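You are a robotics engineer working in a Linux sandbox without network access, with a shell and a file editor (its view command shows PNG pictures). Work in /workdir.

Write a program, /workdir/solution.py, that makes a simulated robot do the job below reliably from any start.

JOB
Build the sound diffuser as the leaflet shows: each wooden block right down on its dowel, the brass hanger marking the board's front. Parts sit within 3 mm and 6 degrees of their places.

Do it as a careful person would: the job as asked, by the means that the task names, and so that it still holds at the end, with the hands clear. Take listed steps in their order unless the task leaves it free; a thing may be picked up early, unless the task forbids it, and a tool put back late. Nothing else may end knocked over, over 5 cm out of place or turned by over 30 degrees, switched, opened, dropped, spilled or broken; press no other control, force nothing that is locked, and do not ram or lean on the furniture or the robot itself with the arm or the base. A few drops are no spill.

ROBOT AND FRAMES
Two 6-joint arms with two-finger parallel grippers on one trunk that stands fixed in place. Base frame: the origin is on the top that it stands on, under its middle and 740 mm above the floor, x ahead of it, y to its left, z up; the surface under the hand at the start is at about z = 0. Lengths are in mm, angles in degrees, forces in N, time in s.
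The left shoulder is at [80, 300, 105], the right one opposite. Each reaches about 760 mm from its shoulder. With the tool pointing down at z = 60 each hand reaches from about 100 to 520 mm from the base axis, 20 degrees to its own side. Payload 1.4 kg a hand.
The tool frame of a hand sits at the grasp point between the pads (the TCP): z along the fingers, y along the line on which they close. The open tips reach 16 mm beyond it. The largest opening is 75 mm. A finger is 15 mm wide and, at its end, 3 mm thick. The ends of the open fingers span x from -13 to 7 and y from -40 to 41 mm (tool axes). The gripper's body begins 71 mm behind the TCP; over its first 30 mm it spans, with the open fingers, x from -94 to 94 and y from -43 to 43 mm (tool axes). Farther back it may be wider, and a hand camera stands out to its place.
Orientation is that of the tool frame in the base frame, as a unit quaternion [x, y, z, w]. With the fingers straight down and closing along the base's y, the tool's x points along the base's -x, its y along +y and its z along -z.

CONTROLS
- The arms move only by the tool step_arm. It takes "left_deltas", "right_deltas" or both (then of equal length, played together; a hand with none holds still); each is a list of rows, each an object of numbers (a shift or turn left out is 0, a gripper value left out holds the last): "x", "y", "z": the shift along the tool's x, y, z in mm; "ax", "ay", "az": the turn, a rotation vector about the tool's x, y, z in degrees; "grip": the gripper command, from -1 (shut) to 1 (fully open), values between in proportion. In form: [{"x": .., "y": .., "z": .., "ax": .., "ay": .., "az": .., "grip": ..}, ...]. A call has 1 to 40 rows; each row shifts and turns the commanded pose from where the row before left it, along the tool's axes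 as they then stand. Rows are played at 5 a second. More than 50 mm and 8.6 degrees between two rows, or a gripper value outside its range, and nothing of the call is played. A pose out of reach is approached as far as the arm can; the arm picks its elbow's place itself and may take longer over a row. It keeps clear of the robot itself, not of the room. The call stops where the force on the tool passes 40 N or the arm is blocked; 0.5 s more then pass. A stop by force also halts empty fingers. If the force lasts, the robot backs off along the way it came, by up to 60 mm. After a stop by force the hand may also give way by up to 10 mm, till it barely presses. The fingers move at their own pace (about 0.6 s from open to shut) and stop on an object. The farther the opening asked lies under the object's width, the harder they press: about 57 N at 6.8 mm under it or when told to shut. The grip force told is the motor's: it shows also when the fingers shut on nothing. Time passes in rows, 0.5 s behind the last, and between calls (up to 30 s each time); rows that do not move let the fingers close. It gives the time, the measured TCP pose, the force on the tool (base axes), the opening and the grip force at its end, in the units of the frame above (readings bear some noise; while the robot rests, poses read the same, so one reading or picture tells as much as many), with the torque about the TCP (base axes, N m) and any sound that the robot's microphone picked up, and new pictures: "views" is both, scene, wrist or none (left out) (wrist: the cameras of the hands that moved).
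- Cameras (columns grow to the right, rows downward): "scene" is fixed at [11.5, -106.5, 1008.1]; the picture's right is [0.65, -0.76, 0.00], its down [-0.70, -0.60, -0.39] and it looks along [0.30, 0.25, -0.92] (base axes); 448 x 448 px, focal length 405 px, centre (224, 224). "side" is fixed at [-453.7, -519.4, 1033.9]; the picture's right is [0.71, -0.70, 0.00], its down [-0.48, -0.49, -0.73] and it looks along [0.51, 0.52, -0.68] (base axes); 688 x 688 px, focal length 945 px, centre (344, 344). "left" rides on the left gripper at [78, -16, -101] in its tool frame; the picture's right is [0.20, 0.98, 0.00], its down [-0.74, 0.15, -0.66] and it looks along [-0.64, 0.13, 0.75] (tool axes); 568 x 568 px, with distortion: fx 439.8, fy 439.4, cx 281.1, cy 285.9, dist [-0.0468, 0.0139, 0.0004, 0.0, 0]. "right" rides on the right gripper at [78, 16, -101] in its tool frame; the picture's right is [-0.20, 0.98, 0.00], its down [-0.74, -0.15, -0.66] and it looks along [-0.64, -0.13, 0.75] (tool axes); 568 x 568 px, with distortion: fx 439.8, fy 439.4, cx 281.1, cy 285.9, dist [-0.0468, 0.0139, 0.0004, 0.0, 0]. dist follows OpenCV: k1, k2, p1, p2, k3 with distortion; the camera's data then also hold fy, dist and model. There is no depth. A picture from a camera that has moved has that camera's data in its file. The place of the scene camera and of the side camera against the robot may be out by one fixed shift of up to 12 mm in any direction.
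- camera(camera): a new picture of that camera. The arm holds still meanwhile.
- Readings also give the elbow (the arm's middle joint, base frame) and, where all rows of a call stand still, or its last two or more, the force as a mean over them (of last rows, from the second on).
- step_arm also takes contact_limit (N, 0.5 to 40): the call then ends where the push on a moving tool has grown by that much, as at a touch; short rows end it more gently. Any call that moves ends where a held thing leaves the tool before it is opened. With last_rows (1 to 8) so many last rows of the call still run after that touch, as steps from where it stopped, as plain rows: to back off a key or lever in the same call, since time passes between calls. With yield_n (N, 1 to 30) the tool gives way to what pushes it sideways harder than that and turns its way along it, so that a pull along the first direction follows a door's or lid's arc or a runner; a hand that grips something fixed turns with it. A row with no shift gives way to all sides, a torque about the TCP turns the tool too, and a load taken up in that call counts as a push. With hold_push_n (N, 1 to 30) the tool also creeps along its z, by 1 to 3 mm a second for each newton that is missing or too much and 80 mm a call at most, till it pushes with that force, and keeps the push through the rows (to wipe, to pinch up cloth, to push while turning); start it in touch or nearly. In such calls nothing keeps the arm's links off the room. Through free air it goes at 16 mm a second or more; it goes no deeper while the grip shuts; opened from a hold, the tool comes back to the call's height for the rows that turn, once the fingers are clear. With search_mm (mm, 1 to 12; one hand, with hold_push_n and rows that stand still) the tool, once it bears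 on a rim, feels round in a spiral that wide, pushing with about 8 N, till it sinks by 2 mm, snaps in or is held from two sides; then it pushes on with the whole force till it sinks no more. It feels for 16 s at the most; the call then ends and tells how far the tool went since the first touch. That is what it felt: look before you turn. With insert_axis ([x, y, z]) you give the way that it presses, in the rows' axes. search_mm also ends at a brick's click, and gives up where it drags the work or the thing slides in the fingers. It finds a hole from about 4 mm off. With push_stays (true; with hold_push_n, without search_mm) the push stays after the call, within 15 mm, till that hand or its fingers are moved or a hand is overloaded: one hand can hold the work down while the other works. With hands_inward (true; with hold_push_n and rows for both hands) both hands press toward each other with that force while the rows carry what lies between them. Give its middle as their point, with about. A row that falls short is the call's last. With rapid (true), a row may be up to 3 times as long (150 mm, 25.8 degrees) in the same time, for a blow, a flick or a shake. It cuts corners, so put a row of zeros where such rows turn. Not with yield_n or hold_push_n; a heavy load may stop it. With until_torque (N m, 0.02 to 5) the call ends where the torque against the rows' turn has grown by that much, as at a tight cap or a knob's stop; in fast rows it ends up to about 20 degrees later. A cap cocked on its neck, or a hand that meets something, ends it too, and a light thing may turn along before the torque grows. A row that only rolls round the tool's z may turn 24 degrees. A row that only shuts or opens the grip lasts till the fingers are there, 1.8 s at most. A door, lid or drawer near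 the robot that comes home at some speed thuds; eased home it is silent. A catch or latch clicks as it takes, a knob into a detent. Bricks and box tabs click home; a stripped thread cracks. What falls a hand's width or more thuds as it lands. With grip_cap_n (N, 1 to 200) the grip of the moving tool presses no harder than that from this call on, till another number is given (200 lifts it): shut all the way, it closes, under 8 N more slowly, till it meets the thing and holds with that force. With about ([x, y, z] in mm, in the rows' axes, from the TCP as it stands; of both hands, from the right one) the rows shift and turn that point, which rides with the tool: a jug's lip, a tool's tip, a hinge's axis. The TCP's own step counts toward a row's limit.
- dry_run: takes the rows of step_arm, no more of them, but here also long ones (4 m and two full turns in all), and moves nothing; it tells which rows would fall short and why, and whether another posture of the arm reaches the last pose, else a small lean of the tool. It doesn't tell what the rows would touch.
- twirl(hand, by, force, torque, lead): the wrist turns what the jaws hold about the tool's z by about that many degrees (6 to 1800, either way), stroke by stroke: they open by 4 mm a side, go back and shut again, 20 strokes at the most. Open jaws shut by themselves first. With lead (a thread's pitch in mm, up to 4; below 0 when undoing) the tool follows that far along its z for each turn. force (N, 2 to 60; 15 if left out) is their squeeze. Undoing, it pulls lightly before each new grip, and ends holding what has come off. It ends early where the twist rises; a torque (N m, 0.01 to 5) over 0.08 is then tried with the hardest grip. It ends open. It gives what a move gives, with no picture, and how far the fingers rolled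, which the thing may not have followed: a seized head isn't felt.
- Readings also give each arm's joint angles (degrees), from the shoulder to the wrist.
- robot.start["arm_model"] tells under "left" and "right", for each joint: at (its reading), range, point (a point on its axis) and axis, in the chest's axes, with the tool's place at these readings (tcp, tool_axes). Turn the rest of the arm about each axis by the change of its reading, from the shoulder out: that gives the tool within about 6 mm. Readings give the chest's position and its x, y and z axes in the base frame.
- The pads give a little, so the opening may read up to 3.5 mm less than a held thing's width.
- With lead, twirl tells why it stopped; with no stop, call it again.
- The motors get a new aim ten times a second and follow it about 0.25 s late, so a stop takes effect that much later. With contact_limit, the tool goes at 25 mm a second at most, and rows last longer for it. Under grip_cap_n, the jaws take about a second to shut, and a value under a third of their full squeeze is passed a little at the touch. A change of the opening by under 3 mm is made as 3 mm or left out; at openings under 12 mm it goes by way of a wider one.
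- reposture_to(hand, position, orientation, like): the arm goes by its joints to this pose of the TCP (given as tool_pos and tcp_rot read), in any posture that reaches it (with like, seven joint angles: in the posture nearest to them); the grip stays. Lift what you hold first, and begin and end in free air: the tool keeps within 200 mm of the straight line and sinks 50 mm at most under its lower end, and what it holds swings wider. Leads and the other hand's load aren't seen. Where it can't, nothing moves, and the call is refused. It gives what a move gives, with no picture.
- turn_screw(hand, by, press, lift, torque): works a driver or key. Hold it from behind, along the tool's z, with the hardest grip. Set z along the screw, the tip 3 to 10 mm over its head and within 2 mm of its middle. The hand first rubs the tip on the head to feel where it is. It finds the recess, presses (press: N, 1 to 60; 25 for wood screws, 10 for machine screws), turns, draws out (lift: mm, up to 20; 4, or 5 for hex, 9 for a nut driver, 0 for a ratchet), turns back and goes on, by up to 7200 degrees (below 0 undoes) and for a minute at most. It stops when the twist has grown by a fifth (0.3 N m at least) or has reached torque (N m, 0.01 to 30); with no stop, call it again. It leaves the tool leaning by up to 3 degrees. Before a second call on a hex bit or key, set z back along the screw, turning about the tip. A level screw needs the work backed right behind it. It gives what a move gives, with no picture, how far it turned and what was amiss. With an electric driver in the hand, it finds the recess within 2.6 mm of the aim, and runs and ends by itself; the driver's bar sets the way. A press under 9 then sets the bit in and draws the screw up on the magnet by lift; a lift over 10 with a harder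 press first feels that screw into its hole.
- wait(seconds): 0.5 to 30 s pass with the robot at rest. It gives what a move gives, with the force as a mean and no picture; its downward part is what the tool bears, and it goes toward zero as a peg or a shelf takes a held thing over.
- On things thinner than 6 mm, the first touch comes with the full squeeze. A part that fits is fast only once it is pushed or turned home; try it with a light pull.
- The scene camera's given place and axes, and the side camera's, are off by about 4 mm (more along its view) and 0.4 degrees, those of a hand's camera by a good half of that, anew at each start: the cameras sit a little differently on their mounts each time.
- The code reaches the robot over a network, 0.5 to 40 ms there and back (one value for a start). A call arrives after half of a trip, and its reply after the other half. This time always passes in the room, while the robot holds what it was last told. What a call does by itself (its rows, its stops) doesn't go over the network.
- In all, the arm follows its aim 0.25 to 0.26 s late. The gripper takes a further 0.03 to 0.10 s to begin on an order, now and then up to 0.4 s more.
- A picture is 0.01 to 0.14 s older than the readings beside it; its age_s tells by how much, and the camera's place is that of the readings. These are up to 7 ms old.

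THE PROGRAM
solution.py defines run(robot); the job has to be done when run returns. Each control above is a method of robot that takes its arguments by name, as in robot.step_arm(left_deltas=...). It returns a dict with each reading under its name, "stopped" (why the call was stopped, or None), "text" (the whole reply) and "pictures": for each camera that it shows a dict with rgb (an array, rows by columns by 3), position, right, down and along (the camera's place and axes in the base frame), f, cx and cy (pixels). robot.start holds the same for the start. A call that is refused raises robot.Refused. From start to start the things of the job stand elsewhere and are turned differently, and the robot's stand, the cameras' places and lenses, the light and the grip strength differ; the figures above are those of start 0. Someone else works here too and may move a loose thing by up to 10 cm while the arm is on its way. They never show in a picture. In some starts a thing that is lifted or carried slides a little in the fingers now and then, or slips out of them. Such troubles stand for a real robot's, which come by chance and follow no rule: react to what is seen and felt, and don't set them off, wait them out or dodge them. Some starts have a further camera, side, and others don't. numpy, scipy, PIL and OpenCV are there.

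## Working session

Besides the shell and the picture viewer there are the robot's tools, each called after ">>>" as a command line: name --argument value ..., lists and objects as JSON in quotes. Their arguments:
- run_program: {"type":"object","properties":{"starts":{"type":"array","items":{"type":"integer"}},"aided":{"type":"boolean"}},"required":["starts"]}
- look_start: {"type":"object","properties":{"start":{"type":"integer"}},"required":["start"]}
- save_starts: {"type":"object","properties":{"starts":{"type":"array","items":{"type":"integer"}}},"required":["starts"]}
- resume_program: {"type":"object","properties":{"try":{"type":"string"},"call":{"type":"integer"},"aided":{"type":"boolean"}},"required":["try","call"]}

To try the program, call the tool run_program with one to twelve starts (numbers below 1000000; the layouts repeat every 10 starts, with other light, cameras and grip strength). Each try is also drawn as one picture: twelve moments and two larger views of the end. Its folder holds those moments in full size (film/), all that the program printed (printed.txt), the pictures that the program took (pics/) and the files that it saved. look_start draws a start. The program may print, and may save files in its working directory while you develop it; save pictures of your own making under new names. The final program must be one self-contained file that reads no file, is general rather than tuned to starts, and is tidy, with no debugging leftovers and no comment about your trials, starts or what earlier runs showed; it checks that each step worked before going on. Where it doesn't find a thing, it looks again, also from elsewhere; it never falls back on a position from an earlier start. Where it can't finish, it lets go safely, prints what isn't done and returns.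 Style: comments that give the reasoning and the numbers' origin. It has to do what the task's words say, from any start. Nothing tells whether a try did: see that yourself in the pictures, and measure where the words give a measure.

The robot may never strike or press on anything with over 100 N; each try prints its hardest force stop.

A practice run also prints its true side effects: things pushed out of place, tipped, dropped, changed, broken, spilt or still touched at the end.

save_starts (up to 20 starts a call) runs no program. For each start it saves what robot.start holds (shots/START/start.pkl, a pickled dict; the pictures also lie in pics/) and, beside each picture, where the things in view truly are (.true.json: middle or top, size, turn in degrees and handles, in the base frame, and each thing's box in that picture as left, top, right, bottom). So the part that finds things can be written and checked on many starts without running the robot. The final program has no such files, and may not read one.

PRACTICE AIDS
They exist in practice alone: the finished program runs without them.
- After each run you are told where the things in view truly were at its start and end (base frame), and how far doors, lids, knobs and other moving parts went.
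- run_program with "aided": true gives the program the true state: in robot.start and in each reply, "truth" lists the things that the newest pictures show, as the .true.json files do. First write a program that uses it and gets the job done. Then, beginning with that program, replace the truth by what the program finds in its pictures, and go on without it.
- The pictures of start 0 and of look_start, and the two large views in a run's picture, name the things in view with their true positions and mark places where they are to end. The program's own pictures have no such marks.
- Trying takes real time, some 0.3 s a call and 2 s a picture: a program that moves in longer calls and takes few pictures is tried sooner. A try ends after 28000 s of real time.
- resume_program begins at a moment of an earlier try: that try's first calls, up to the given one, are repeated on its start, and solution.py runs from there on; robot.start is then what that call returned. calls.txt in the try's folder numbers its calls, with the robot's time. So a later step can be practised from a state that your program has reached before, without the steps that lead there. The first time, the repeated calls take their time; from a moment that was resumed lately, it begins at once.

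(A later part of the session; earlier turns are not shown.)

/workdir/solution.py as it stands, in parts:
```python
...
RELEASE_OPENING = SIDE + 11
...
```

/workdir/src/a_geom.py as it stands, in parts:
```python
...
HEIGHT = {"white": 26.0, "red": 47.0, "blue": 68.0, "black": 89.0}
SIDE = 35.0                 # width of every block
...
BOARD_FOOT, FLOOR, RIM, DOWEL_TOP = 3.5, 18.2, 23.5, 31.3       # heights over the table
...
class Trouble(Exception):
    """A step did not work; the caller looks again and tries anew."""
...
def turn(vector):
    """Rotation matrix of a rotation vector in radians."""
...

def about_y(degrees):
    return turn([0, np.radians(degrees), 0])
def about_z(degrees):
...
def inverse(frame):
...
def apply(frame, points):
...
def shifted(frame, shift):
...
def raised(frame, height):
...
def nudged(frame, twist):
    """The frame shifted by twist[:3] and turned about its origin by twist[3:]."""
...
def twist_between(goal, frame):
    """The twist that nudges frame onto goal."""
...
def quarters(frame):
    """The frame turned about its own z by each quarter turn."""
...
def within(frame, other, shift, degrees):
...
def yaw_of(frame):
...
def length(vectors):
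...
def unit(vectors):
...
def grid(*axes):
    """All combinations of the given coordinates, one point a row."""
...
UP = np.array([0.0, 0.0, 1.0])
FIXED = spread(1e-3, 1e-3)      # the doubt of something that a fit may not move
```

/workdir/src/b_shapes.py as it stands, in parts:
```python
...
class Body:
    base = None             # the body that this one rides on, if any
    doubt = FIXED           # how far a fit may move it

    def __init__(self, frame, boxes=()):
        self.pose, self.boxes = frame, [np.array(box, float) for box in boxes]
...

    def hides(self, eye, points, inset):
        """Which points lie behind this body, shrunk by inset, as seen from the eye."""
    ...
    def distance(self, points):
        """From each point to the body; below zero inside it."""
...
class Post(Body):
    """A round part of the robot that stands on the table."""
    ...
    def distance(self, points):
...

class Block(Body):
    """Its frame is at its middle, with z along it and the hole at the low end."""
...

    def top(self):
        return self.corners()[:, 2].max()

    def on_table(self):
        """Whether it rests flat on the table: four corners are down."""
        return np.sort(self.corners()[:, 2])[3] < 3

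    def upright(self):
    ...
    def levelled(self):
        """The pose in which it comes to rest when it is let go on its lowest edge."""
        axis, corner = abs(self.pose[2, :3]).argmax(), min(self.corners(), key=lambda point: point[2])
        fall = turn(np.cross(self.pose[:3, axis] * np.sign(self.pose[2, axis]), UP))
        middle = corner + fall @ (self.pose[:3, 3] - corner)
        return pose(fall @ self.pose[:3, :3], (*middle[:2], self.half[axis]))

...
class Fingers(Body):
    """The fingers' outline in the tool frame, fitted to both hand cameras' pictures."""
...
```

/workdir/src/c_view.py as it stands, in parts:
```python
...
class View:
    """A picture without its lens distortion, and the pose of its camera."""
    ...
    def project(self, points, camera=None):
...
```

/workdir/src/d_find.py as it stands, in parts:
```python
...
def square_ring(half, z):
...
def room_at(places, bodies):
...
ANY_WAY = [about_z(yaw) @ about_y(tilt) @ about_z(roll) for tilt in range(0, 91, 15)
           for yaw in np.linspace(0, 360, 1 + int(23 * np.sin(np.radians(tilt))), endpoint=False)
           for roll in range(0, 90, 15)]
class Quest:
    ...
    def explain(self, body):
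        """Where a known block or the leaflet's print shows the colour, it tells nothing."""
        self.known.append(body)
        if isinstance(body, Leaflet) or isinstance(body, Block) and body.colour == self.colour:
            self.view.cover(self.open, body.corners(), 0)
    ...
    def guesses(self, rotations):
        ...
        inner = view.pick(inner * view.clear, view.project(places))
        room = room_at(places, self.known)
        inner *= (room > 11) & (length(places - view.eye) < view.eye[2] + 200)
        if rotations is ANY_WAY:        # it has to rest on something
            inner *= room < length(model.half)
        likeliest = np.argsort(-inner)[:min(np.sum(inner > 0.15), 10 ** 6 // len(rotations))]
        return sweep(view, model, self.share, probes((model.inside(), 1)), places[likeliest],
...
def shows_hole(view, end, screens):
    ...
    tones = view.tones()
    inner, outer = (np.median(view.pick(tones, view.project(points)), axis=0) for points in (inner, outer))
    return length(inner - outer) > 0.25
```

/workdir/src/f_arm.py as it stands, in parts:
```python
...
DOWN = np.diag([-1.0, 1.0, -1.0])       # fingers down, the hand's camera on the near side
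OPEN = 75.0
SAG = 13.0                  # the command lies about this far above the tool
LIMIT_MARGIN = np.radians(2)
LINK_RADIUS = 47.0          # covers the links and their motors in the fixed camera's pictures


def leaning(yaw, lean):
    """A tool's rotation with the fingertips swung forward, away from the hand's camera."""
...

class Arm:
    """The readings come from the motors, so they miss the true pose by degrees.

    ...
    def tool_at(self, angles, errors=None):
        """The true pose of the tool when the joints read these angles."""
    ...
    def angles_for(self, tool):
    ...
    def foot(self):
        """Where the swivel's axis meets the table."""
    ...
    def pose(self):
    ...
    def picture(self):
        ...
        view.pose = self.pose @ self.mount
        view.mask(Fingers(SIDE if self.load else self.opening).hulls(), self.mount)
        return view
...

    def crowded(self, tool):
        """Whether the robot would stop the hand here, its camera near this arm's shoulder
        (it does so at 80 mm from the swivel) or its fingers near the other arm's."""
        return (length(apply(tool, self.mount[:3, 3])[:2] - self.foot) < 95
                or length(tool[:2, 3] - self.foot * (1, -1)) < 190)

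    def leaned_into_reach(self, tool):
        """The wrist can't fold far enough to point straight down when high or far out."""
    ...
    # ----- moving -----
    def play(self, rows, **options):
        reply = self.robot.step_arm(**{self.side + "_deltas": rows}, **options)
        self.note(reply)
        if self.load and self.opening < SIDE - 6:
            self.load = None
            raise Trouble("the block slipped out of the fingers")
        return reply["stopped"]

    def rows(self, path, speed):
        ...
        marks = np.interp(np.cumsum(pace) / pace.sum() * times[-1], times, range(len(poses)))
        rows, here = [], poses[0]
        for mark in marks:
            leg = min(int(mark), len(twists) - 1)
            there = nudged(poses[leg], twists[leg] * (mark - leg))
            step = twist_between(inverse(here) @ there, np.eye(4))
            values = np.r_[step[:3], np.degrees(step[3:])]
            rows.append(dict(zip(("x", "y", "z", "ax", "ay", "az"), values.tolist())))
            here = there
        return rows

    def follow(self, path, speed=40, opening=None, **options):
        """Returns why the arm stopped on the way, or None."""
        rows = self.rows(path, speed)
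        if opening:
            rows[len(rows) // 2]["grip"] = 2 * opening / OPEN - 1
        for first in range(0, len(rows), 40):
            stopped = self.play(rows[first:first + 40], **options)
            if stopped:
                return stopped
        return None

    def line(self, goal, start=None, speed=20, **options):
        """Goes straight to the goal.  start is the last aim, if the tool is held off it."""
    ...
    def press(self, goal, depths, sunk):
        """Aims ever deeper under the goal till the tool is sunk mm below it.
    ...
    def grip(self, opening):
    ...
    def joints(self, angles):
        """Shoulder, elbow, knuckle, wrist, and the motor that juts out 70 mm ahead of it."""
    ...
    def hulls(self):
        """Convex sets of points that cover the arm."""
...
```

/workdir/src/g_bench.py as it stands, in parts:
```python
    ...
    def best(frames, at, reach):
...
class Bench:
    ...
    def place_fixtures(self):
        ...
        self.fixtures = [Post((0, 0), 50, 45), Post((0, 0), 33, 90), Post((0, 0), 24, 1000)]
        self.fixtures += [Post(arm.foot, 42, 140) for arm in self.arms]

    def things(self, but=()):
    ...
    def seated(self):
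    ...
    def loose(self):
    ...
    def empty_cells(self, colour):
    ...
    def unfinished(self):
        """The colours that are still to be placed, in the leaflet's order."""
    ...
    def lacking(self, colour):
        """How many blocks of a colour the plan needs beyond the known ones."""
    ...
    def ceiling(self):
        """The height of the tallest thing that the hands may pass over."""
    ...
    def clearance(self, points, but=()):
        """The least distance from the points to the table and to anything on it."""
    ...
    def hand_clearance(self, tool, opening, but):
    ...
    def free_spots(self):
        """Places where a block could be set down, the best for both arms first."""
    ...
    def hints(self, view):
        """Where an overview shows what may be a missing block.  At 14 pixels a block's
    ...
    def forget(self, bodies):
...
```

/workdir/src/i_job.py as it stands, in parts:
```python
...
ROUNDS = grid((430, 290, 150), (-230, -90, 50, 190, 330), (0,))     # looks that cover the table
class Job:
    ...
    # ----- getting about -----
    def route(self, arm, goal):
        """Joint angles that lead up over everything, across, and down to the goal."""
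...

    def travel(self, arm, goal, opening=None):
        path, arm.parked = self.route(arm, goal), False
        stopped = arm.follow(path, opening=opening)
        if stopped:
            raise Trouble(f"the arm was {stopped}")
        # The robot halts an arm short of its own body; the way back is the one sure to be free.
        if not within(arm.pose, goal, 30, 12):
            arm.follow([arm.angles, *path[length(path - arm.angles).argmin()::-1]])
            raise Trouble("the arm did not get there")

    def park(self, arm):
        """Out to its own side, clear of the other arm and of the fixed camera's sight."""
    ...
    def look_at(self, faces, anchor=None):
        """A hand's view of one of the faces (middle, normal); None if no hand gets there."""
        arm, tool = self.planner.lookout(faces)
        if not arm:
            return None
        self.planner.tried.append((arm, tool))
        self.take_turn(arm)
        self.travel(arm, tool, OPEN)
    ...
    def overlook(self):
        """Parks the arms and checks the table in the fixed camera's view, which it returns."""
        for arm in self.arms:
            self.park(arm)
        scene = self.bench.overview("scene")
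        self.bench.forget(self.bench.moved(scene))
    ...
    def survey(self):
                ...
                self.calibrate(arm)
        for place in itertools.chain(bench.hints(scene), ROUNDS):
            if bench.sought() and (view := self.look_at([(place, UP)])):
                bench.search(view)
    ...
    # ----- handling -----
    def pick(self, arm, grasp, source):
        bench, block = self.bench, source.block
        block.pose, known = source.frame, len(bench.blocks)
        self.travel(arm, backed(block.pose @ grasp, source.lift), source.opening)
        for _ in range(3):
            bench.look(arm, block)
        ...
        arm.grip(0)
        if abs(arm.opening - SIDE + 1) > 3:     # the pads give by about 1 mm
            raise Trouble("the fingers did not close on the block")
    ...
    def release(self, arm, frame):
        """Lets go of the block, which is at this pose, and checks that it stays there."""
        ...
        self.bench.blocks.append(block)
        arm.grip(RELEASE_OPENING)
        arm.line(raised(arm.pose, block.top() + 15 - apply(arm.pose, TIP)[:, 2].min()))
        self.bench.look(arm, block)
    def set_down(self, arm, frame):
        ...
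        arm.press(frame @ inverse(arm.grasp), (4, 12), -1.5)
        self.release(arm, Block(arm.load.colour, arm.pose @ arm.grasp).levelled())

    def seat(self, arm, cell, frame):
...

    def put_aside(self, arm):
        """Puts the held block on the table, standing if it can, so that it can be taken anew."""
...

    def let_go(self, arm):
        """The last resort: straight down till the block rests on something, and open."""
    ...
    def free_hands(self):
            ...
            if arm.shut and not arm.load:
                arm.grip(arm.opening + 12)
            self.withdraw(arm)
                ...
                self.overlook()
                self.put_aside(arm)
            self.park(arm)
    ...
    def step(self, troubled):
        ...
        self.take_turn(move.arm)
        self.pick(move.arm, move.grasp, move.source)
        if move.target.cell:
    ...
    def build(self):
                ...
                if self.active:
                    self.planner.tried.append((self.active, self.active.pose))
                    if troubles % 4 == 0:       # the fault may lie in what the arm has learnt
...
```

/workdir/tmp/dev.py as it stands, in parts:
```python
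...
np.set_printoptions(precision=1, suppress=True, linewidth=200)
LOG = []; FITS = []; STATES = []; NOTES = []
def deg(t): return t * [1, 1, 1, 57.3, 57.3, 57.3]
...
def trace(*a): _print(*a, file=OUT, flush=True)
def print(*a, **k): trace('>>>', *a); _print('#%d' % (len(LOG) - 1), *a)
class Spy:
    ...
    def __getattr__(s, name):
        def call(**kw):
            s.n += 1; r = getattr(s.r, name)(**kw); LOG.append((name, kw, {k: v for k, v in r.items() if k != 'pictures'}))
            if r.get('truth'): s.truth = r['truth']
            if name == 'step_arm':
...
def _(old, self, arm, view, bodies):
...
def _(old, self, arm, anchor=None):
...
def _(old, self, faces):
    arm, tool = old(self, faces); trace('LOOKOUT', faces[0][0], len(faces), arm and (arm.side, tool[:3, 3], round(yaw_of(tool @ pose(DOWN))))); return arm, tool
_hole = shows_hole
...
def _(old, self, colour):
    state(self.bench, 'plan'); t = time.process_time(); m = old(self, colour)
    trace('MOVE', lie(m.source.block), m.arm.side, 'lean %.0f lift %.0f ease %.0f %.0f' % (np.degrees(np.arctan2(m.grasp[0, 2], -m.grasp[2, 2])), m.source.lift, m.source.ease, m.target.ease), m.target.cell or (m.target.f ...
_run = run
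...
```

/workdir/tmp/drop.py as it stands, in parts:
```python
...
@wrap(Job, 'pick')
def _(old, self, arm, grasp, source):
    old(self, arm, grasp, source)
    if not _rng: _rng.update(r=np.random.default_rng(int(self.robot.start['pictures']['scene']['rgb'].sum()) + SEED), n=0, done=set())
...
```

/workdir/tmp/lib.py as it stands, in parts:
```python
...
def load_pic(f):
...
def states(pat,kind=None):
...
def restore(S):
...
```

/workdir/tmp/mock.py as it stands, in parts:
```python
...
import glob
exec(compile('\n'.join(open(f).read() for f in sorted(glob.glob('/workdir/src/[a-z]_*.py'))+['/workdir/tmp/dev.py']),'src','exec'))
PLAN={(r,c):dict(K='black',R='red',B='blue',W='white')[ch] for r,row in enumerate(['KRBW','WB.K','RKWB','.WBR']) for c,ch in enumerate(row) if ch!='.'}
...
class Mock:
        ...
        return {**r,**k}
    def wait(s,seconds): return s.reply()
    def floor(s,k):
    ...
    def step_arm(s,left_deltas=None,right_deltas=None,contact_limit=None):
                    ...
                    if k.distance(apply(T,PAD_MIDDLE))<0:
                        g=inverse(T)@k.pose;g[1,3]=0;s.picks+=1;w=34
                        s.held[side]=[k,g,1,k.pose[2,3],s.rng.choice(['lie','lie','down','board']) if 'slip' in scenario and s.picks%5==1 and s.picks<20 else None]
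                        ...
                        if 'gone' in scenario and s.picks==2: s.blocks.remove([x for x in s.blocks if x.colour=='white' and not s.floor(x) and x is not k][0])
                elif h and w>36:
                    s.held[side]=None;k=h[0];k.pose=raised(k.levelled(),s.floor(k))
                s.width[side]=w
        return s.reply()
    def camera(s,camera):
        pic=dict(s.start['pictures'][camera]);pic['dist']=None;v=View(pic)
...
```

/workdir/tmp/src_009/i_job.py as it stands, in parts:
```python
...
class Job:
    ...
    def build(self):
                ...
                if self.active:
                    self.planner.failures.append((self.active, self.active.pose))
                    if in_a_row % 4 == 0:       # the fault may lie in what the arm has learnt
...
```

View /workdir/tmp/a.png

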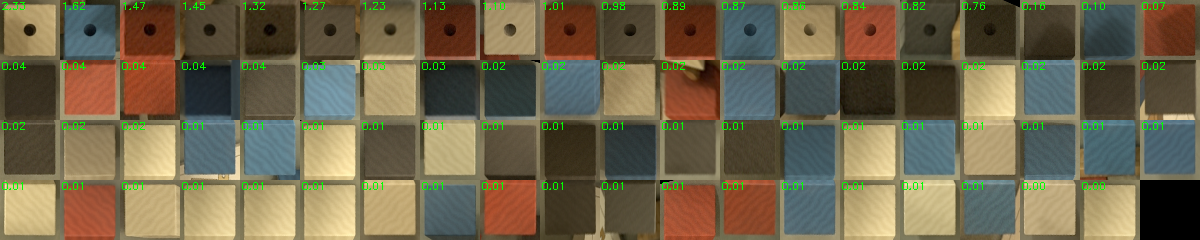

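```bash
cd /workdir/tmp && rm -f a.png && cat > t47.py <<'E'
from lib import *
out=[]
for run in('011_start2','011_start4'):
    S=states(run,'check')[-1];b,_,_=restore(S);v=View(load_pic(S['file']))
    xs,ys=np.arange(220,-100,-1.),np.arange(460,-460,-1.)
    P=v.project(grid(xs,ys,(15,))).astype(np.float32).reshape(len(xs),len(ys),2)
    c=(255*(cv2.remap(v.rgb,P,None,2)[...,::-1].clip(0,255)/255)**.6).astype(np.uint8).copy()
    for a in b.arms:
        print(a.foot)
        for dx,dy in grid((-50,0,50),(-100,-50,0,50,100)): cv2.circle(c,(int(460-a.foot[1]-dy),int(220-a.foot[0]-dx)),2,(0,255,0),-1)
    out.append(c)
cv2.imwrite('a.png',np.vstack(out))
E
python3 t47.py
```

```text
[ 46.52 309.54]
[  56.36 -289.6 ]
[ 59.79 297.97]
[  56.08 -300.33]
```

View /workdir/tmp/a.png

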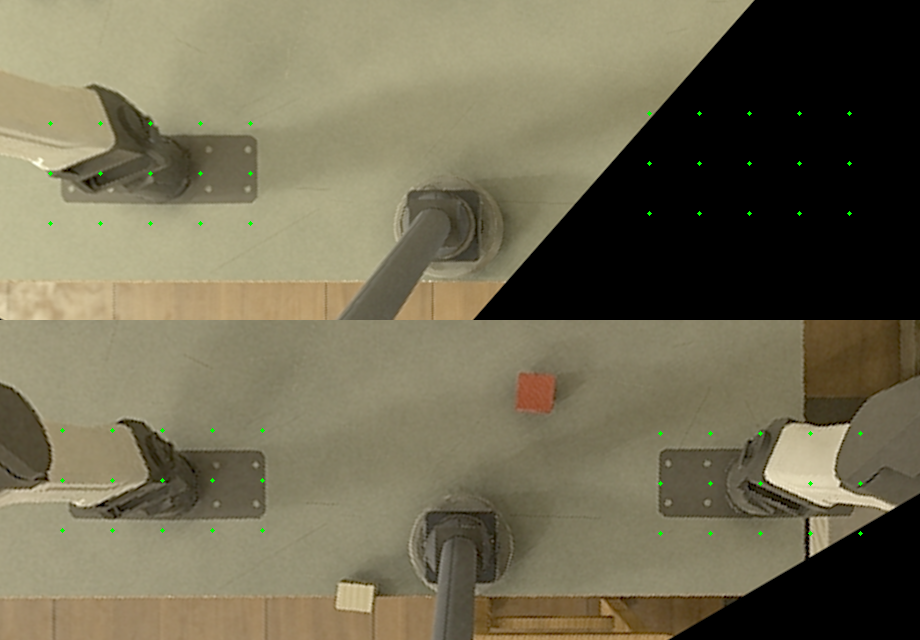

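```bash
cd /workdir && cp -r src tmp/src_011 && cat > src/h_plan.py <<'E'

# --------------------------------------------------------------------------------------
# Choosing the next move
# --------------------------------------------------------------------------------------
PAD_MIDDLE = np.array([-3.0, 0.0, 8.0])     # in the tool's frame
TIP = grid((-5, 6.5), (0,), (15.5,))        # the corners of a finger's end
HOVER = 20.0                # the gap at which the hand stops to look, over a block or the table
RELEASE_PLAY = 11.0         # how much wider than a block the fingers open to let it go
DOWEL = DOWEL_TOP - FLOOR
# A squat block, gripped close to the table, leaves the hand no room for a full quarter
# turn.  It may be let go on an edge, tilted by about half of what would tip it over.
TILT = {"white": 20, "red": 10, "blue": 0, "black": 0}

# The least room round the hand, and the fingers' play round a block that they take.  The
# hand is placed to about 2 mm, so the tight leeway is a last resort.
Leeway = namedtuple("Leeway", "room play")
AMPLE, TIGHT = Leeway(4, 15), Leeway(2, 9)
# One end of a move: the block's pose there, how far the hand rises straight from it, the
# fingers' play, and the block that is taken or the cell that is filled.
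Stop = namedtuple("Stop", "frame lift play block cell ease", defaults=(None, None, 0))
# The grasp is the tool's pose in the block's frame; the width is what the fingers span.
Move = namedtuple("Move", "merit grasp width arm source target", defaults=(None,) * 3)


def top_grasps(block):
    """The grasps by which a block that stands upright can go into its cell."""
    for lean, depth in itertools.product((-16, -8, 0, 8, 16, 24, 32, 42), (16, 26, 36)):
        if depth < block.height - 8:
            rotation = leaning(0, lean)
            z = block.height / 2 - depth - (TIP @ rotation.T)[:, 2].min()
            # A deep and nearly upright grasp holds a block best.
            yield Move(0.15 * depth - 0.01 * (lean - 6) ** 2,
                       pose(rotation, (-(rotation @ PAD_MIDDLE)[0], 0, z)), SIDE)


def any_grasps(block):
    """The grasps of a fallen block: across its sides, or across its ends if it is short."""
    ways = [(leaning(0, lean), SIDE, end * max(block.height / 2 - 15, 3))
            for lean in range(-170, 181, 10) for end in (1, 0, -1)]
    if block.height + AMPLE.play < OPEN:
        ways += [(about_x(quarter) @ leaning(0, lean), block.height, 0)
                 for lean in range(-45, 45, 15) for quarter in (90, -90)]
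    model = Block(block.colour, np.eye(4))
    # The shallowest grasp takes the top 11 mm, which clear the board's rim.
    for (rotation, width, along), shallow in itertools.product(ways, (0, 6, 14)):
        pad = -shallow * rotation[:, 2] * (1, 1, 0) + (0, 0, along)
        grasp = pose(rotation, pad - rotation @ PAD_MIDDLE)
        if model.distance(apply(grasp, Fingers(width + 20).skin())).min() > 8:
            yield Move(-abs(along) / 8 - (shallow / 6) ** 2, grasp, width)


def backed(tool, distance):
    """The tool drawn back as nearly upward as a block between its fingers lets it."""
    return shifted(tool, distance * unit(UP - tool[2, 1] * tool[:3, 1]))


def on_spot(block, spot, pitch, yaws):
    """The stops that put a block on a spot of the table: standing, or lying at a pitch of 90."""
    most = TILT[block.colour]
    for yaw, tilt in itertools.product(yaws, {0, most, -most}):
        model = Block(block.colour, pose(about_z(yaw) @ about_y(pitch + tilt), spot))
        yield Stop(raised(model.pose, -model.bottom()), HOVER, RELEASE_PLAY, ease=-abs(tilt) / 5)


def standing_on(block, spot):
    """The stop that keeps a standing block upright."""
    return Stop(pose(position=spot + UP * block.height / 2), HOVER, RELEASE_PLAY)


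def first(options):
    return next(filter(None, options), None)


def times_in(history, arm, tool):
    """How often a list of (arm, tool pose) has this hand turned so over this place."""
    return sum(arm is other and within(raised(before, tool[2, 3] - before[2, 3]), tool, 25, 20)
               for other, before in history)


class Planner:
    def __init__(self, bench):
        self.bench, self.leeway = bench, AMPLE
        # Where something did not work or was not seen, another turn of a hand may do better.
        self.failures, self.looks = [], []
        self.absent = None      # a block that is thought away
        self.ways = {}          # the robot's answers while one move is planned

    # ----- getting about -----
    def route(self, arm, goal, skin):
        """Joint angles that lead up over everything, across, and down to the goal; or None."""
        def room(angles):
            return self.bench.clearance(apply(arm.tool_at(angles), skin))

        def climb(tool, floor):
            poses = [tool]
            while (lack := floor - apply(poses[-1], skin)[:, 2].min()) > 1 and len(poses) < 20:
                poses.append(arm.leaned_into_reach(raised(poses[-1], min(20, lack))))
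            return [arm.angles_for(tool) for tool in poses]

        def path_by(detours, margin):
            floor = self.bench.ceiling() + margin
            up, down = climb(arm.pose, floor), climb(goal, floor)[::-1]
            corners = [up[-1], *[climb(tool, floor)[-1] for tool in detours], down[0]]
            across = [angles for start, end in zip(corners, corners[1:]) for angles in
                      np.linspace(start, end, 2 + int(abs(end - start).max() / 0.08))[1:]]
            if min(map(room, across)) > min(10, room(up[-1]), room(down[0])) - 1:
                return [*up, *across, *down[1:]]
            return None

        # If the trunk or the leaflet is in the direct way, go by the middle of the arm's reach.
        for detours in ([], [pose(leaning(-20 * arm.sign, 5), (300, 200 * arm.sign, 150))]):
            path = first(path_by(detours, margin) for margin in (14, 29, 44))
            if path:
                objection = arm.objection_to(path)
                # The other arm, if it is still over the work, will have made way.
                busy = any(other is not arm and not other.parked for other in self.bench.arms)
                if not objection or busy and "other arm" in objection:
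                    return path
        return None

    def has_way(self, move, stop):
        """Whether the hand gets to a stop with the block, and 10 mm beyond it to press."""
        tool = raised(stop.frame @ move.grasp, -10)
        key = move.arm.side, tool.round(1).tobytes()
        if key not in self.ways:
            load = apply(inverse(move.grasp), move.source.block.skin())
            skin = np.vstack([Fingers(move.width).skin(), load])
            self.ways[key] = bool(self.route(move.arm, tool, skin))
        return self.ways[key]

    # ----- looking -----
    def vantage(self, arm, place, yaw, lean, height):
        """The tool's pose that brings a place on the table to the middle of its picture."""
        back = about_z(yaw) @ (40 + 2.2 * lean, 0, 0)
        position = np.append((place - back)[:2], self.bench.ceiling() + height)
        return arm.leaned_into_reach(pose(leaning(yaw, lean), position))

    def lookout(self, faces):
        """The arm and the tool's pose that best show one of the faces (middle, normal)."""
        options = []
        for arm, yaw, lean, (middle, normal) in itertools.product(
                self.bench.arms, range(-180, 180, 15), (10, 25), faces):
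            tool = self.vantage(arm, middle, yaw, lean, 35)
            if arm.slack(tool).min() < 0 or self.bench.hand_clearance(tool, OPEN, ()) < 15:
                continue
            eye = apply(tool, arm.mount[:3, 3])
            patch = middle + 10 * normal + grid(*[(-9, 0, 9)] * 3)
            hidden = np.any([body.hides(eye, patch, 0) for body in self.bench.things()], axis=0)
            # A face is best seen within 45 degrees of head-on, and with the wrist straight.
            merit = min(unit(eye - middle) @ normal, 0.7) * (1 - hidden.mean()) \
                - 0.04 * length(arm.angles_for(tool)[4:]) - 0.3 * times_in(self.looks, arm, tool)
            options.append((merit, arm, tool))
        options.sort(key=lambda option: -option[0])
        return first((arm, tool) for _, arm, tool in options
                     if self.route(arm, tool, Fingers(OPEN).skin()))

    # ----- grasping -----
    def ease(self, move, stop):
        """How comfortably the hand works at a stop and above it; None if not at all."""
        arm, tool = move.arm, stop.frame @ move.grasp
        # The fingers have to point down a little at least, and to let go of a block level.
        if tool[2, 2] > -0.3 or abs(tool[2, 1]) > (0.72 if stop.block else 0.1):
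            return None
        above, failures = backed(tool, stop.lift), times_in(self.failures, arm, tool)
        slack = min(arm.slack(above).min(), arm.slack(tool).min())
        if slack < 0 or failures > 1:
            return None
        aside = [stop.block, self.absent]
        room = min(self.bench.hand_clearance(tool, move.width + stop.play, aside),
                   self.bench.clearance(arm.joints(arm.angles_for(tool))[2:]) - LINK_RADIUS)
        if room < self.leeway.room:
            return None
        ease = stop.ease + min(room, 12) + min(np.degrees(slack), 8) / 3 - 5 * failures
        if stop.block:          # the hand's camera has to see the block before it is taken
            eye = apply(above, arm.mount[:3, 3])
            hidden = [other.hides(eye, stop.block.corners(), 0) for other in self.bench.blocks
                      if other is not stop.block]
            ease -= 12 * np.any(hidden, axis=0).mean()
        return ease

    def best_stop(self, move, stops):
        """The stop, turned by the quarter that suits the move's grasp best; None if none does."""
        options = []
        for stop in [stop._replace(frame=frame) for stop in stops for frame in quarters(stop.frame)]:
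            if stop.block:
                tips = apply(stop.frame @ move.grasp, TIP)[:, 2].min()
                stop = stop._replace(lift=HOVER + stop.block.top() - tips)
            options.append(stop._replace(ease=self.ease(move, stop)))
        return max((stop for stop in options if stop.ease is not None),
                   key=lambda stop: stop.ease, default=None)

    def holds(self, blocks):
        """The ways to take hold of one of these blocks of a kind, as moves without a target."""
        sources = [Stop(block.pose, 0, self.leeway.play, block) for block in blocks]
        grasps = top_grasps(blocks[0]) if blocks[0].upright() else any_grasps(blocks[0])
        moves = [grasp._replace(arm=arm) for grasp in grasps for arm in self.bench.arms]
        return [move._replace(merit=move.merit + source.ease, source=source) for move in moves
                if (source := self.best_stop(move, sources))]

    def best_move(self, holds, targets):
        targets = list(targets)
        moves = [hold._replace(merit=hold.merit + target.ease, target=target) for hold in holds
                 if (target := self.best_stop(hold, targets))]
        return first(move for move in sorted(moves, key=lambda move: -move.merit)
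                     if self.has_way(move, move.source) and self.has_way(move, move.target))

    def stand_up(self, holds, block, spots):
        """The best of the holds that stands the block on one of the spots, the first first."""
        if block.upright():
            return first(self.best_move(holds, [standing_on(block, spot)]) for spot in spots)
        return first(self.best_move(holds, on_spot(block, spot, 0, range(0, 180, 45)))
                     for spot in spots)

    def to_table(self, block, spots):
        """A move that stands the block upright on one of the spots, or leads to that.

        A hand turns a block by little over 90 degrees.  One that lies badly for that, or is
        upside down, is first laid where a second move can stand it up.
        """
        holds = self.holds([block])

        def lay_down(spot, yaw):
            move = self.best_move(holds, on_spot(block, spot, 90, [yaw]))
            if not move:
                return None
            laid = Block(block.colour, move.target.frame).levelled()
            return move if self.stand_up(self.holds([laid]), laid, [spot]) else None

        move = self.stand_up(holds, block, spots)
        if move or block.upright():
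            return move
        return first(lay_down(spot, yaw) for spot in spots for yaw in range(0, 360, 45))

    def moves_for(self, blocks, seats):
        """Moves that bring one of these blocks nearer to its seat, the most direct first."""
        spots = self.bench.free_spots()[:10]
        ready = [block for block in blocks if block.upright()]
        if ready:
            holds = self.holds(ready)
            yield self.best_move(holds, seats)
            # No grasp suits both a block and its seat: hand it over by way of the table.
            for spot in spots:
                stood = Block(ready[0].colour, standing_on(ready[0], spot).frame)
                if self.best_move(self.holds([stood]), seats):
                    yield self.stand_up(holds, stood, [spot])
        for block in sorted(blocks, key=lambda block: -block.top()):
            if not block.upright():
                yield self.to_table(block, spots)

    def clearing_moves(self, blocks, seats):
        """Moves that take a neighbour of these blocks, or of their seats, out of the way."""
        places = np.array([block.pose for block in blocks] + [seat.frame for seat in seats])

        def gap(place):
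            return length(places[:, :2, 3] - place[:2]).min()

        def gain(other):
            """What its absence would open up: a whole move, or at least more holds."""
            self.absent = other
            holds = [hold for block in blocks for hold in self.holds([block])]
            whole = self.best_move([hold for hold in holds if hold.source.block.upright()], seats)
            self.absent = None
            return bool(whole), len(holds), -gap(other.pose[:3, 3])

        # The hand reaches 94 mm from its fingers; a block farther off is not in its way.
        near = [other for other in self.bench.loose()
                if other not in blocks and gap(other.pose[:3, 3]) < 120]
        spots = [spot for spot in self.bench.free_spots() if gap(spot) > 130][:8]
        for other in sorted(near, key=gain, reverse=True):
            yield self.to_table(other, spots)

    def next_move(self, colour):
        bench, self.ways = self.bench, {}
        # What lies on the board or on other blocks is in the way of everything else.
        blocks, seats = [block for block in bench.loose() if not block.on_table()], []
        if not blocks:
            blocks = [block for block in bench.loose() if block.colour == colour]
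            seats = [Stop(bench.board.seat(cell), self.levels(cell)[0] + 8, RELEASE_PLAY, cell=cell)
                     for cell in bench.empty_cells(colour)]
        if not blocks:
            raise Trouble(f"no {colour} block is found")
        for leeway in (AMPLE, TIGHT):
            self.leeway = leeway
            move = first(self.moves_for(blocks, seats)) or first(self.clearing_moves(blocks, seats))
            if move:
                return move
        # Start afresh: the blocks may have been mismeasured, and the failures mere chance.
        bench.forget(blocks)
        self.failures.clear()
        raise Trouble(f"no {blocks[0].colour} block can be taken to its place")

    def resting_place(self, arm):
        """The pose in which the held block can be put on the table, standing if possible."""
        block, spots = arm.load, self.bench.free_spots()
        self.leeway, self.ways = TIGHT, {}
        hold = Move(0, inverse(arm.grasp), arm.opening, arm, Stop(block.pose, 0, 0, block))
        choices = itertools.chain(
            ([standing_on(block, spot)] for spot in spots),
            (on_spot(block, spot, pitch, range(0, 360, 45)) for pitch in (0, 90) for spot in spots))
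        for stops in choices:
            stop = self.best_stop(hold, stops)
            if stop and self.has_way(hold, stop):
                return stop.frame
        raise Trouble("there is no room to put the block down")

    # ----- going down among the seated blocks -----
    def neighbours(self, cell):
        return [block for block in self.bench.seated()
                if abs(np.subtract(block.cell, cell)).max() == 1]

    def levels(self, cell):
        """The heights over the floor at which a block going into this cell meets something."""
        return sorted({block.height for block in self.neighbours(cell)} | {DOWEL}, reverse=True)

    def berth(self, block, cell, level):
        """The sideways shift that gives the neighbours' tops at this level the widest berth.

        It may bring the block against a taller neighbour, whose side then guides it.
        """
        seat = self.bench.board.seat(cell)
        shifts = grid(*[np.linspace(-3, 3, 13)] * 2, (0,)) @ seat[:3, :3].T
        outline = apply(seat, square_ring(SIDE / 2, -block.height / 2 + level - 3))
        merit = -0.25 * length(shifts)
        for other in self.neighbours(cell):
            gap = other.distance(shifts[:, None] + outline).min(1)
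            if other.height > level:
                merit += 3 * np.minimum(gap - 0.2, 0)
            elif other.height == level:
                merit += np.minimum(gap, 3.5)
        return shifts[merit.argmax()] * (level > DOWEL)
E
python3 - <<'E'
def sub(p,*pairs):
    p='/workdir/'+p;s=open(p).read()
    for a,b in pairs:
        assert s.count(a)==1,(p,a,s.count(a));s=s.replace(a,b)
    open(p,'w').write(s)
sub('src/a_geom.py',('def about_y(','def about_x(degrees):\n    return turn([np.radians(degrees), 0, 0])\n\n\ndef about_y('))
sub('src/b_shapes.py',
('''    doubt = FIXED           # how far a fit may move it
''','''    doubt = FIXED           # how far a fit may move it
    colour = None           # set where it is that of a block
'''),
('''    def hides(self, eye''','''    def top(self):
        return self.corners()[:, 2].max()

    def bottom(self):
        return self.corners()[:, 2].min()

    def hides(self, eye'''),
('''    def top(self):
        return self.corners()[:, 2].max()

    def on_table''','''    def on_table'''),
('''        """The pose in which it comes to rest when it is let go on its lowest edge."""
        axis, corner = abs(self.pose[2, :3]).argmax(), min(self.corners(), key=lambda point: point[2])
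''','''        """The block as it comes to rest when it is let go on its lowest edge."""
        axis, corner = abs(self.pose[2, :3]).argmax(), min(self.corners(), key=lambda at: at[2])
'''),
('''        return pose(fall @ self.pose[:3, :3], (*middle[:2], self.half[axis]))''',
 '''        return Block(self.colour, pose(fall @ self.pose[:3, :3], (*middle[:2], self.half[axis])))'''),
('''class Block(Body):''','''class Plate(Body):
    """The plate under an arm's foot."""
    colour = "black"

    def __init__(self, place):
        super().__init__(pose(position=(*place, 0)), [((-36, -104, 0), (36, 104, 20))])


class Block(Body):'''))
sub('src/d_find.py',
('''        """Where a known block or the leaflet's print shows the colour, it tells nothing."""''','''        """Where a known body or the leaflet's print shows the colour, it tells nothing."""'''),
('''isinstance(body, Leaflet) or isinstance(body, Block) and body.colour == self.colour''','''isinstance(body, Leaflet) or body.colour == self.colour'''),
('''        room = room_at(places, self.known)
        inner *= (room > 11) & (length(places - view.eye) < view.eye[2] + 200)
        if rotations is ANY_WAY:        # it has to rest on something
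            inner *= room < length(model.half)
''','''        inner *= (room_at(places, self.known) > 11) & (length(places - view.eye) < view.eye[2] + 200)
        if rotations is ANY_WAY:        # it has to rest on a part of the kit
            kit = [body for body in self.known if isinstance(body, (Block, Board, Leaflet))]
            inner *= room_at(places, kit) < length(model.half)
'''),
('''    inner, outer = (np.median(view.pick(tones, view.project(points)), axis=0) for points in (inner, outer))
    return length(inner - outer) > 0.25''','''    inner, outer = (np.median(view.pick(tones, view.project(points)), axis=0)
                    for points in (inner, outer))
    return length(inner - outer) > 0.5      # a hole reads 0.75 or more, a shadow 0.3 at most'''))
sub('src/f_arm.py',
('''class Arm:
''','''def rows_through(poses):
    """The rows of step_arm that lead from each of these tool poses to the next."""
    steps = [twist_between(inverse(here) @ there, np.eye(4))
             for here, there in zip(poses, poses[1:])]
    return [dict(zip(("x", "y", "z", "ax", "ay", "az"), [*step[:3], *np.degrees(step[3:])]))
            for step in steps]


class Arm:
'''),
('Fingers(SIDE if self.load else self.opening).hulls()','Fingers(self.opening).hulls()'),
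('''    def crowded(self, tool):
        """Whether the robot would stop the hand here, its camera near this arm's shoulder
        (it does so at 80 mm from the swivel) or its fingers near the other arm's."""
        return (length(apply(tool, self.mount[:3, 3])[:2] - self.foot) < 95
                or length(tool[:2, 3] - self.foot * (1, -1)) < 190)
''','''    def objection_to(self, path):
        """The robot halts a hand well short of its own body.  Asks whether it would on this
        path of joint angles; returns its reason, or None."""
        picks = np.linspace(0, len(path) - 1, min(len(path), MOST_ROWS)).round().astype(int)
        rows = rows_through([self.chain.tool_at(path[pick]) for pick in picks])
        text = self.robot.dry_run(**{self.side + "_deltas": rows})["text"]
        return text if "fall short" in text else None
'''),
('''LIMIT_MARGIN = np.radians(2)
''','''LIMIT_MARGIN = np.radians(2)
MOST_ROWS = 40              # in one call
'''),
('''        if self.load and self.opening < SIDE - 6:
            self.load = None
            raise Trouble("the block slipped out of the fingers")
        return reply["stopped"]
''','''        if self.load and self.opening < min(HEIGHT.values()) - 6:
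            self.load = None
            raise Trouble("the block slipped out of the fingers")
        return reply["stopped"] or "out of reach" in reply["text"]
'''),
('''    def play(self, rows, **options):
''','''    def play(self, rows, **options):
        """Returns whether the arm was stopped or fell short."""
'''),
('''        rows, here = [], poses[0]
        for mark in marks:
            leg = min(int(mark), len(twists) - 1)
            there = nudged(poses[leg], twists[leg] * (mark - leg))
            step = twist_between(inverse(here) @ there, np.eye(4))
            values = np.r_[step[:3], np.degrees(step[3:])]
            rows.append(dict(zip(("x", "y", "z", "ax", "ay", "az"), values.tolist())))
            here = there
        return rows
''','''        legs = np.minimum(marks.astype(int), len(twists) - 1)
        return rows_through([poses[0]] + [nudged(poses[leg], twists[leg] * (mark - leg))
                                          for leg, mark in zip(legs, marks)])
'''),
('''        """Returns why the arm stopped on the way, or None."""
''','''        """Returns whether the arm was stopped on the way."""
'''),
('''        for first in range(0, len(rows), 40):
            stopped = self.play(rows[first:first + 40], **options)
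            if stopped:
                return stopped
        return None
''','''        return any(self.play(rows[at:at + MOST_ROWS], **options)
                   for at in range(0, len(rows), MOST_ROWS))
'''))
sub('src/f_arm.py',('''    return [dict(zip(("x", "y", "z", "ax", "ay", "az"), [*step[:3], *np.degrees(step[3:])]))
            for step in steps]''','''    names = "x", "y", "z", "ax", "ay", "az"
    return [dict(zip(names, np.r_[step[:3], np.degrees(step[3:])].tolist())) for step in steps]'''))
sub('src/g_bench.py',
('''        self.fixtures += [Post(arm.foot, 42, 140) for arm in self.arms]
''','''        for arm in self.arms:
            self.fixtures += [Post(arm.foot, 42, 140), Plate(arm.foot)]
'''),
('''                if self.lacking(colour) > 0 and len(places) < 2 + self.lacking(colour) \\
                        and all(''','''                if len(places) < 2 + self.lacking(colour) \\
                        and all('''))
s=open('/workdir/src/i_job.py').read()
a=s.index('    def route(self');b=s.index('    def park(self')
s=s[:a]+'''    def travel(self, arm, goal, opening=None):
        path, arm.parked = self.planner.route(arm, goal, arm.skin()), False
        if not path:
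            raise Trouble("there is no free way")
        if arm.follow(path, opening=opening) or not within(arm.pose, goal, 30, 12):
            # Only the way back is sure to be free.
            reached = length(path - arm.angles).argmin()
            arm.follow([arm.angles, *path[reached::-1][:6]])
            raise Trouble("the arm was stopped on its way")

'''+s[b:]
a=s.index('    def put_aside(self');b=s.index('    def let_go(self')
s=s[:a]+s[b:]
open('/workdir/src/i_job.py','w').write(s)
sub('src/i_job.py',
('''        arm, tool = self.planner.lookout(faces)
        if not arm:
            return None
        self.planner.tried.append((arm, tool))
''','''        lookout = self.planner.lookout(faces)
        if not lookout:
            return None
        self.planner.looks.append(lookout)
        arm, tool = lookout
'''),
('''        for place in itertools.chain(bench.hints(scene), ROUNDS):
''','''        hints = list(bench.hints(scene))
        for place in (*hints, *hints, *ROUNDS):     # a second look is from another side
'''),
('''    def pick(self, arm, grasp, source):
        bench, block = self.bench, source.block
        block.pose, known = source.frame, len(bench.blocks)
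        self.travel(arm, backed(block.pose @ grasp, source.lift), source.opening)
''','''    def pick(self, move):
        arm, grasp, source = move.arm, move.grasp, move.source
        bench, block = self.bench, source.block
        block.pose, known = source.frame, len(bench.blocks)
        self.travel(arm, backed(block.pose @ grasp, source.lift), move.width + source.play)
'''),
('abs(arm.opening - SIDE + 1) > 3:     #','abs(arm.opening + 1 - move.width) > 3:   #'),
('''        arm.grip(RELEASE_OPENING)
        arm.line(raised(arm.pose, block''','''        arm.grip(arm.opening + 1 + RELEASE_PLAY)
        arm.line(raised(arm.pose, block'''),
('''        self.release(arm, Block(arm.load.colour, arm.pose @ arm.grasp).levelled())
''','''        block = Block(arm.load.colour, arm.pose @ arm.grasp)
        if block.bottom() > 6:
            raise Trouble("the block does not come down to the table")
        self.release(arm, block.levelled().pose)
'''),
('''        arm.grip(RELEASE_OPENING)
        arm.line(raised(arm.pose, 60))''','''        arm.grip(arm.opening + RELEASE_PLAY)
        arm.line(raised(arm.pose, 60))'''),
('arm.grip(arm.opening + 12)','arm.grip(arm.opening + RELEASE_PLAY)'),
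('self.put_aside(arm)','self.set_down(arm, self.planner.resting_place(arm))'),
('self.pick(move.arm, move.grasp, move.source)','self.pick(move)'),
('self.planner.tried.append((self.active','self.planner.failures.append((self.active'))
sub('tmp/dev.py',
("    arm, tool = old(self, faces); trace('LOOKOUT', faces[0][0], len(faces), arm and (arm.side, tool[:3, 3], round(yaw_of(tool @ pose(DOWN))))); return arm, tool",
 "    r = old(self, faces); trace('LOOKOUT', faces[0][0], len(faces), r and (r[0].side, r[1][:3, 3], round(yaw_of(r[1] @ pose(DOWN))))); return r"),
("            if r.get('truth')","            if name == 'dry_run' and 'short' in r['text']: DRY.append(r['text'])\n            if r.get('truth')"),
("LOG = []; ","DRY = []; LOG = []; "),
("t = time.process_time(); m = old(self, colour)","t = time.process_time(); DRY.clear(); n = self.bench.robot.n; m = old(self, colour)"),
("'cpu %.1f' % (time.process_time() - t)); return m","'w%.0f cpu %.1f dry %d/%d' % (m.width, time.process_time() - t, len(DRY), self.bench.robot.n - n)); return m"))
sub('tmp/drop.py',('def _(old, self, arm, grasp, source):\n    old(self, arm, grasp, source)','def _(old, self, move):\n    old(self, move); arm, source = move.arm, move.source'))
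sub('tmp/mock.py',('    def wait(s,seconds)','''    def dry_run(s,left_deltas=None,right_deltas=None):
        if not 1<=len(left_deltas or right_deltas)<=40: raise s.Refused('dry rows')
        return dict(stopped=None,text='every row is in reach')
    def wait(s,seconds)'''),("k.pose=raised(k.levelled(),s.floor(k))","k.pose=raised(k.levelled().pose,s.floor(k))"),
("s.picks+=1;w=34","s.picks+=1;w=2*abs(g[1,:3])@k.half-1"),("elif h and w>36","elif h and w>s.width[side]+3"))
sub('tmp/lib.py',("        def camera(s,camera)","        def dry_run(s,**k): return dict(text='every row is in reach')\n        def camera(s,camera)"))
E
cd tmp; cat > t45.py <<'E'
from lib import *
for run in('011_start2','011_start3','011_start6'):
    S=states(run,'plan')[-1];b,_,_=restore(S);P=Planner(b);t=time.time()
    try:
        m=P.next_move(b.unfinished()[0]);print(run,m.source.block.colour,m.arm.side,m.width,P.leeway,(m.source.frame@m.grasp)[:3,2:].T,m.source.ease,m.target.frame[:3,2:].T,time.time()-t)
    except Trouble as e: print(run,e,time.time()-t)
E
OMP_NUM_THREADS=1 timeout 500 python3 t45.py
```

```text
Traceback (most recent call last):
  File "/workdir/tmp/t45.py", line 5, in <module>
    m=P.next_move(b.unfinished()[0]);print(run,m.source.block.colour,m.arm.side,m.width,P.leeway,(m.source.frame@m.grasp)[:3,2:].T,m.source.ease,m.target.frame[:3,2:].T,time.time()-t)
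  File "src", line 1754, in next_move
  File "src", line 1541, in first
  File "src", line 1706, in moves_for
  File "src", line 1291, in free_spots
TypeError: cannot unpack non-iterable NoneType object
```

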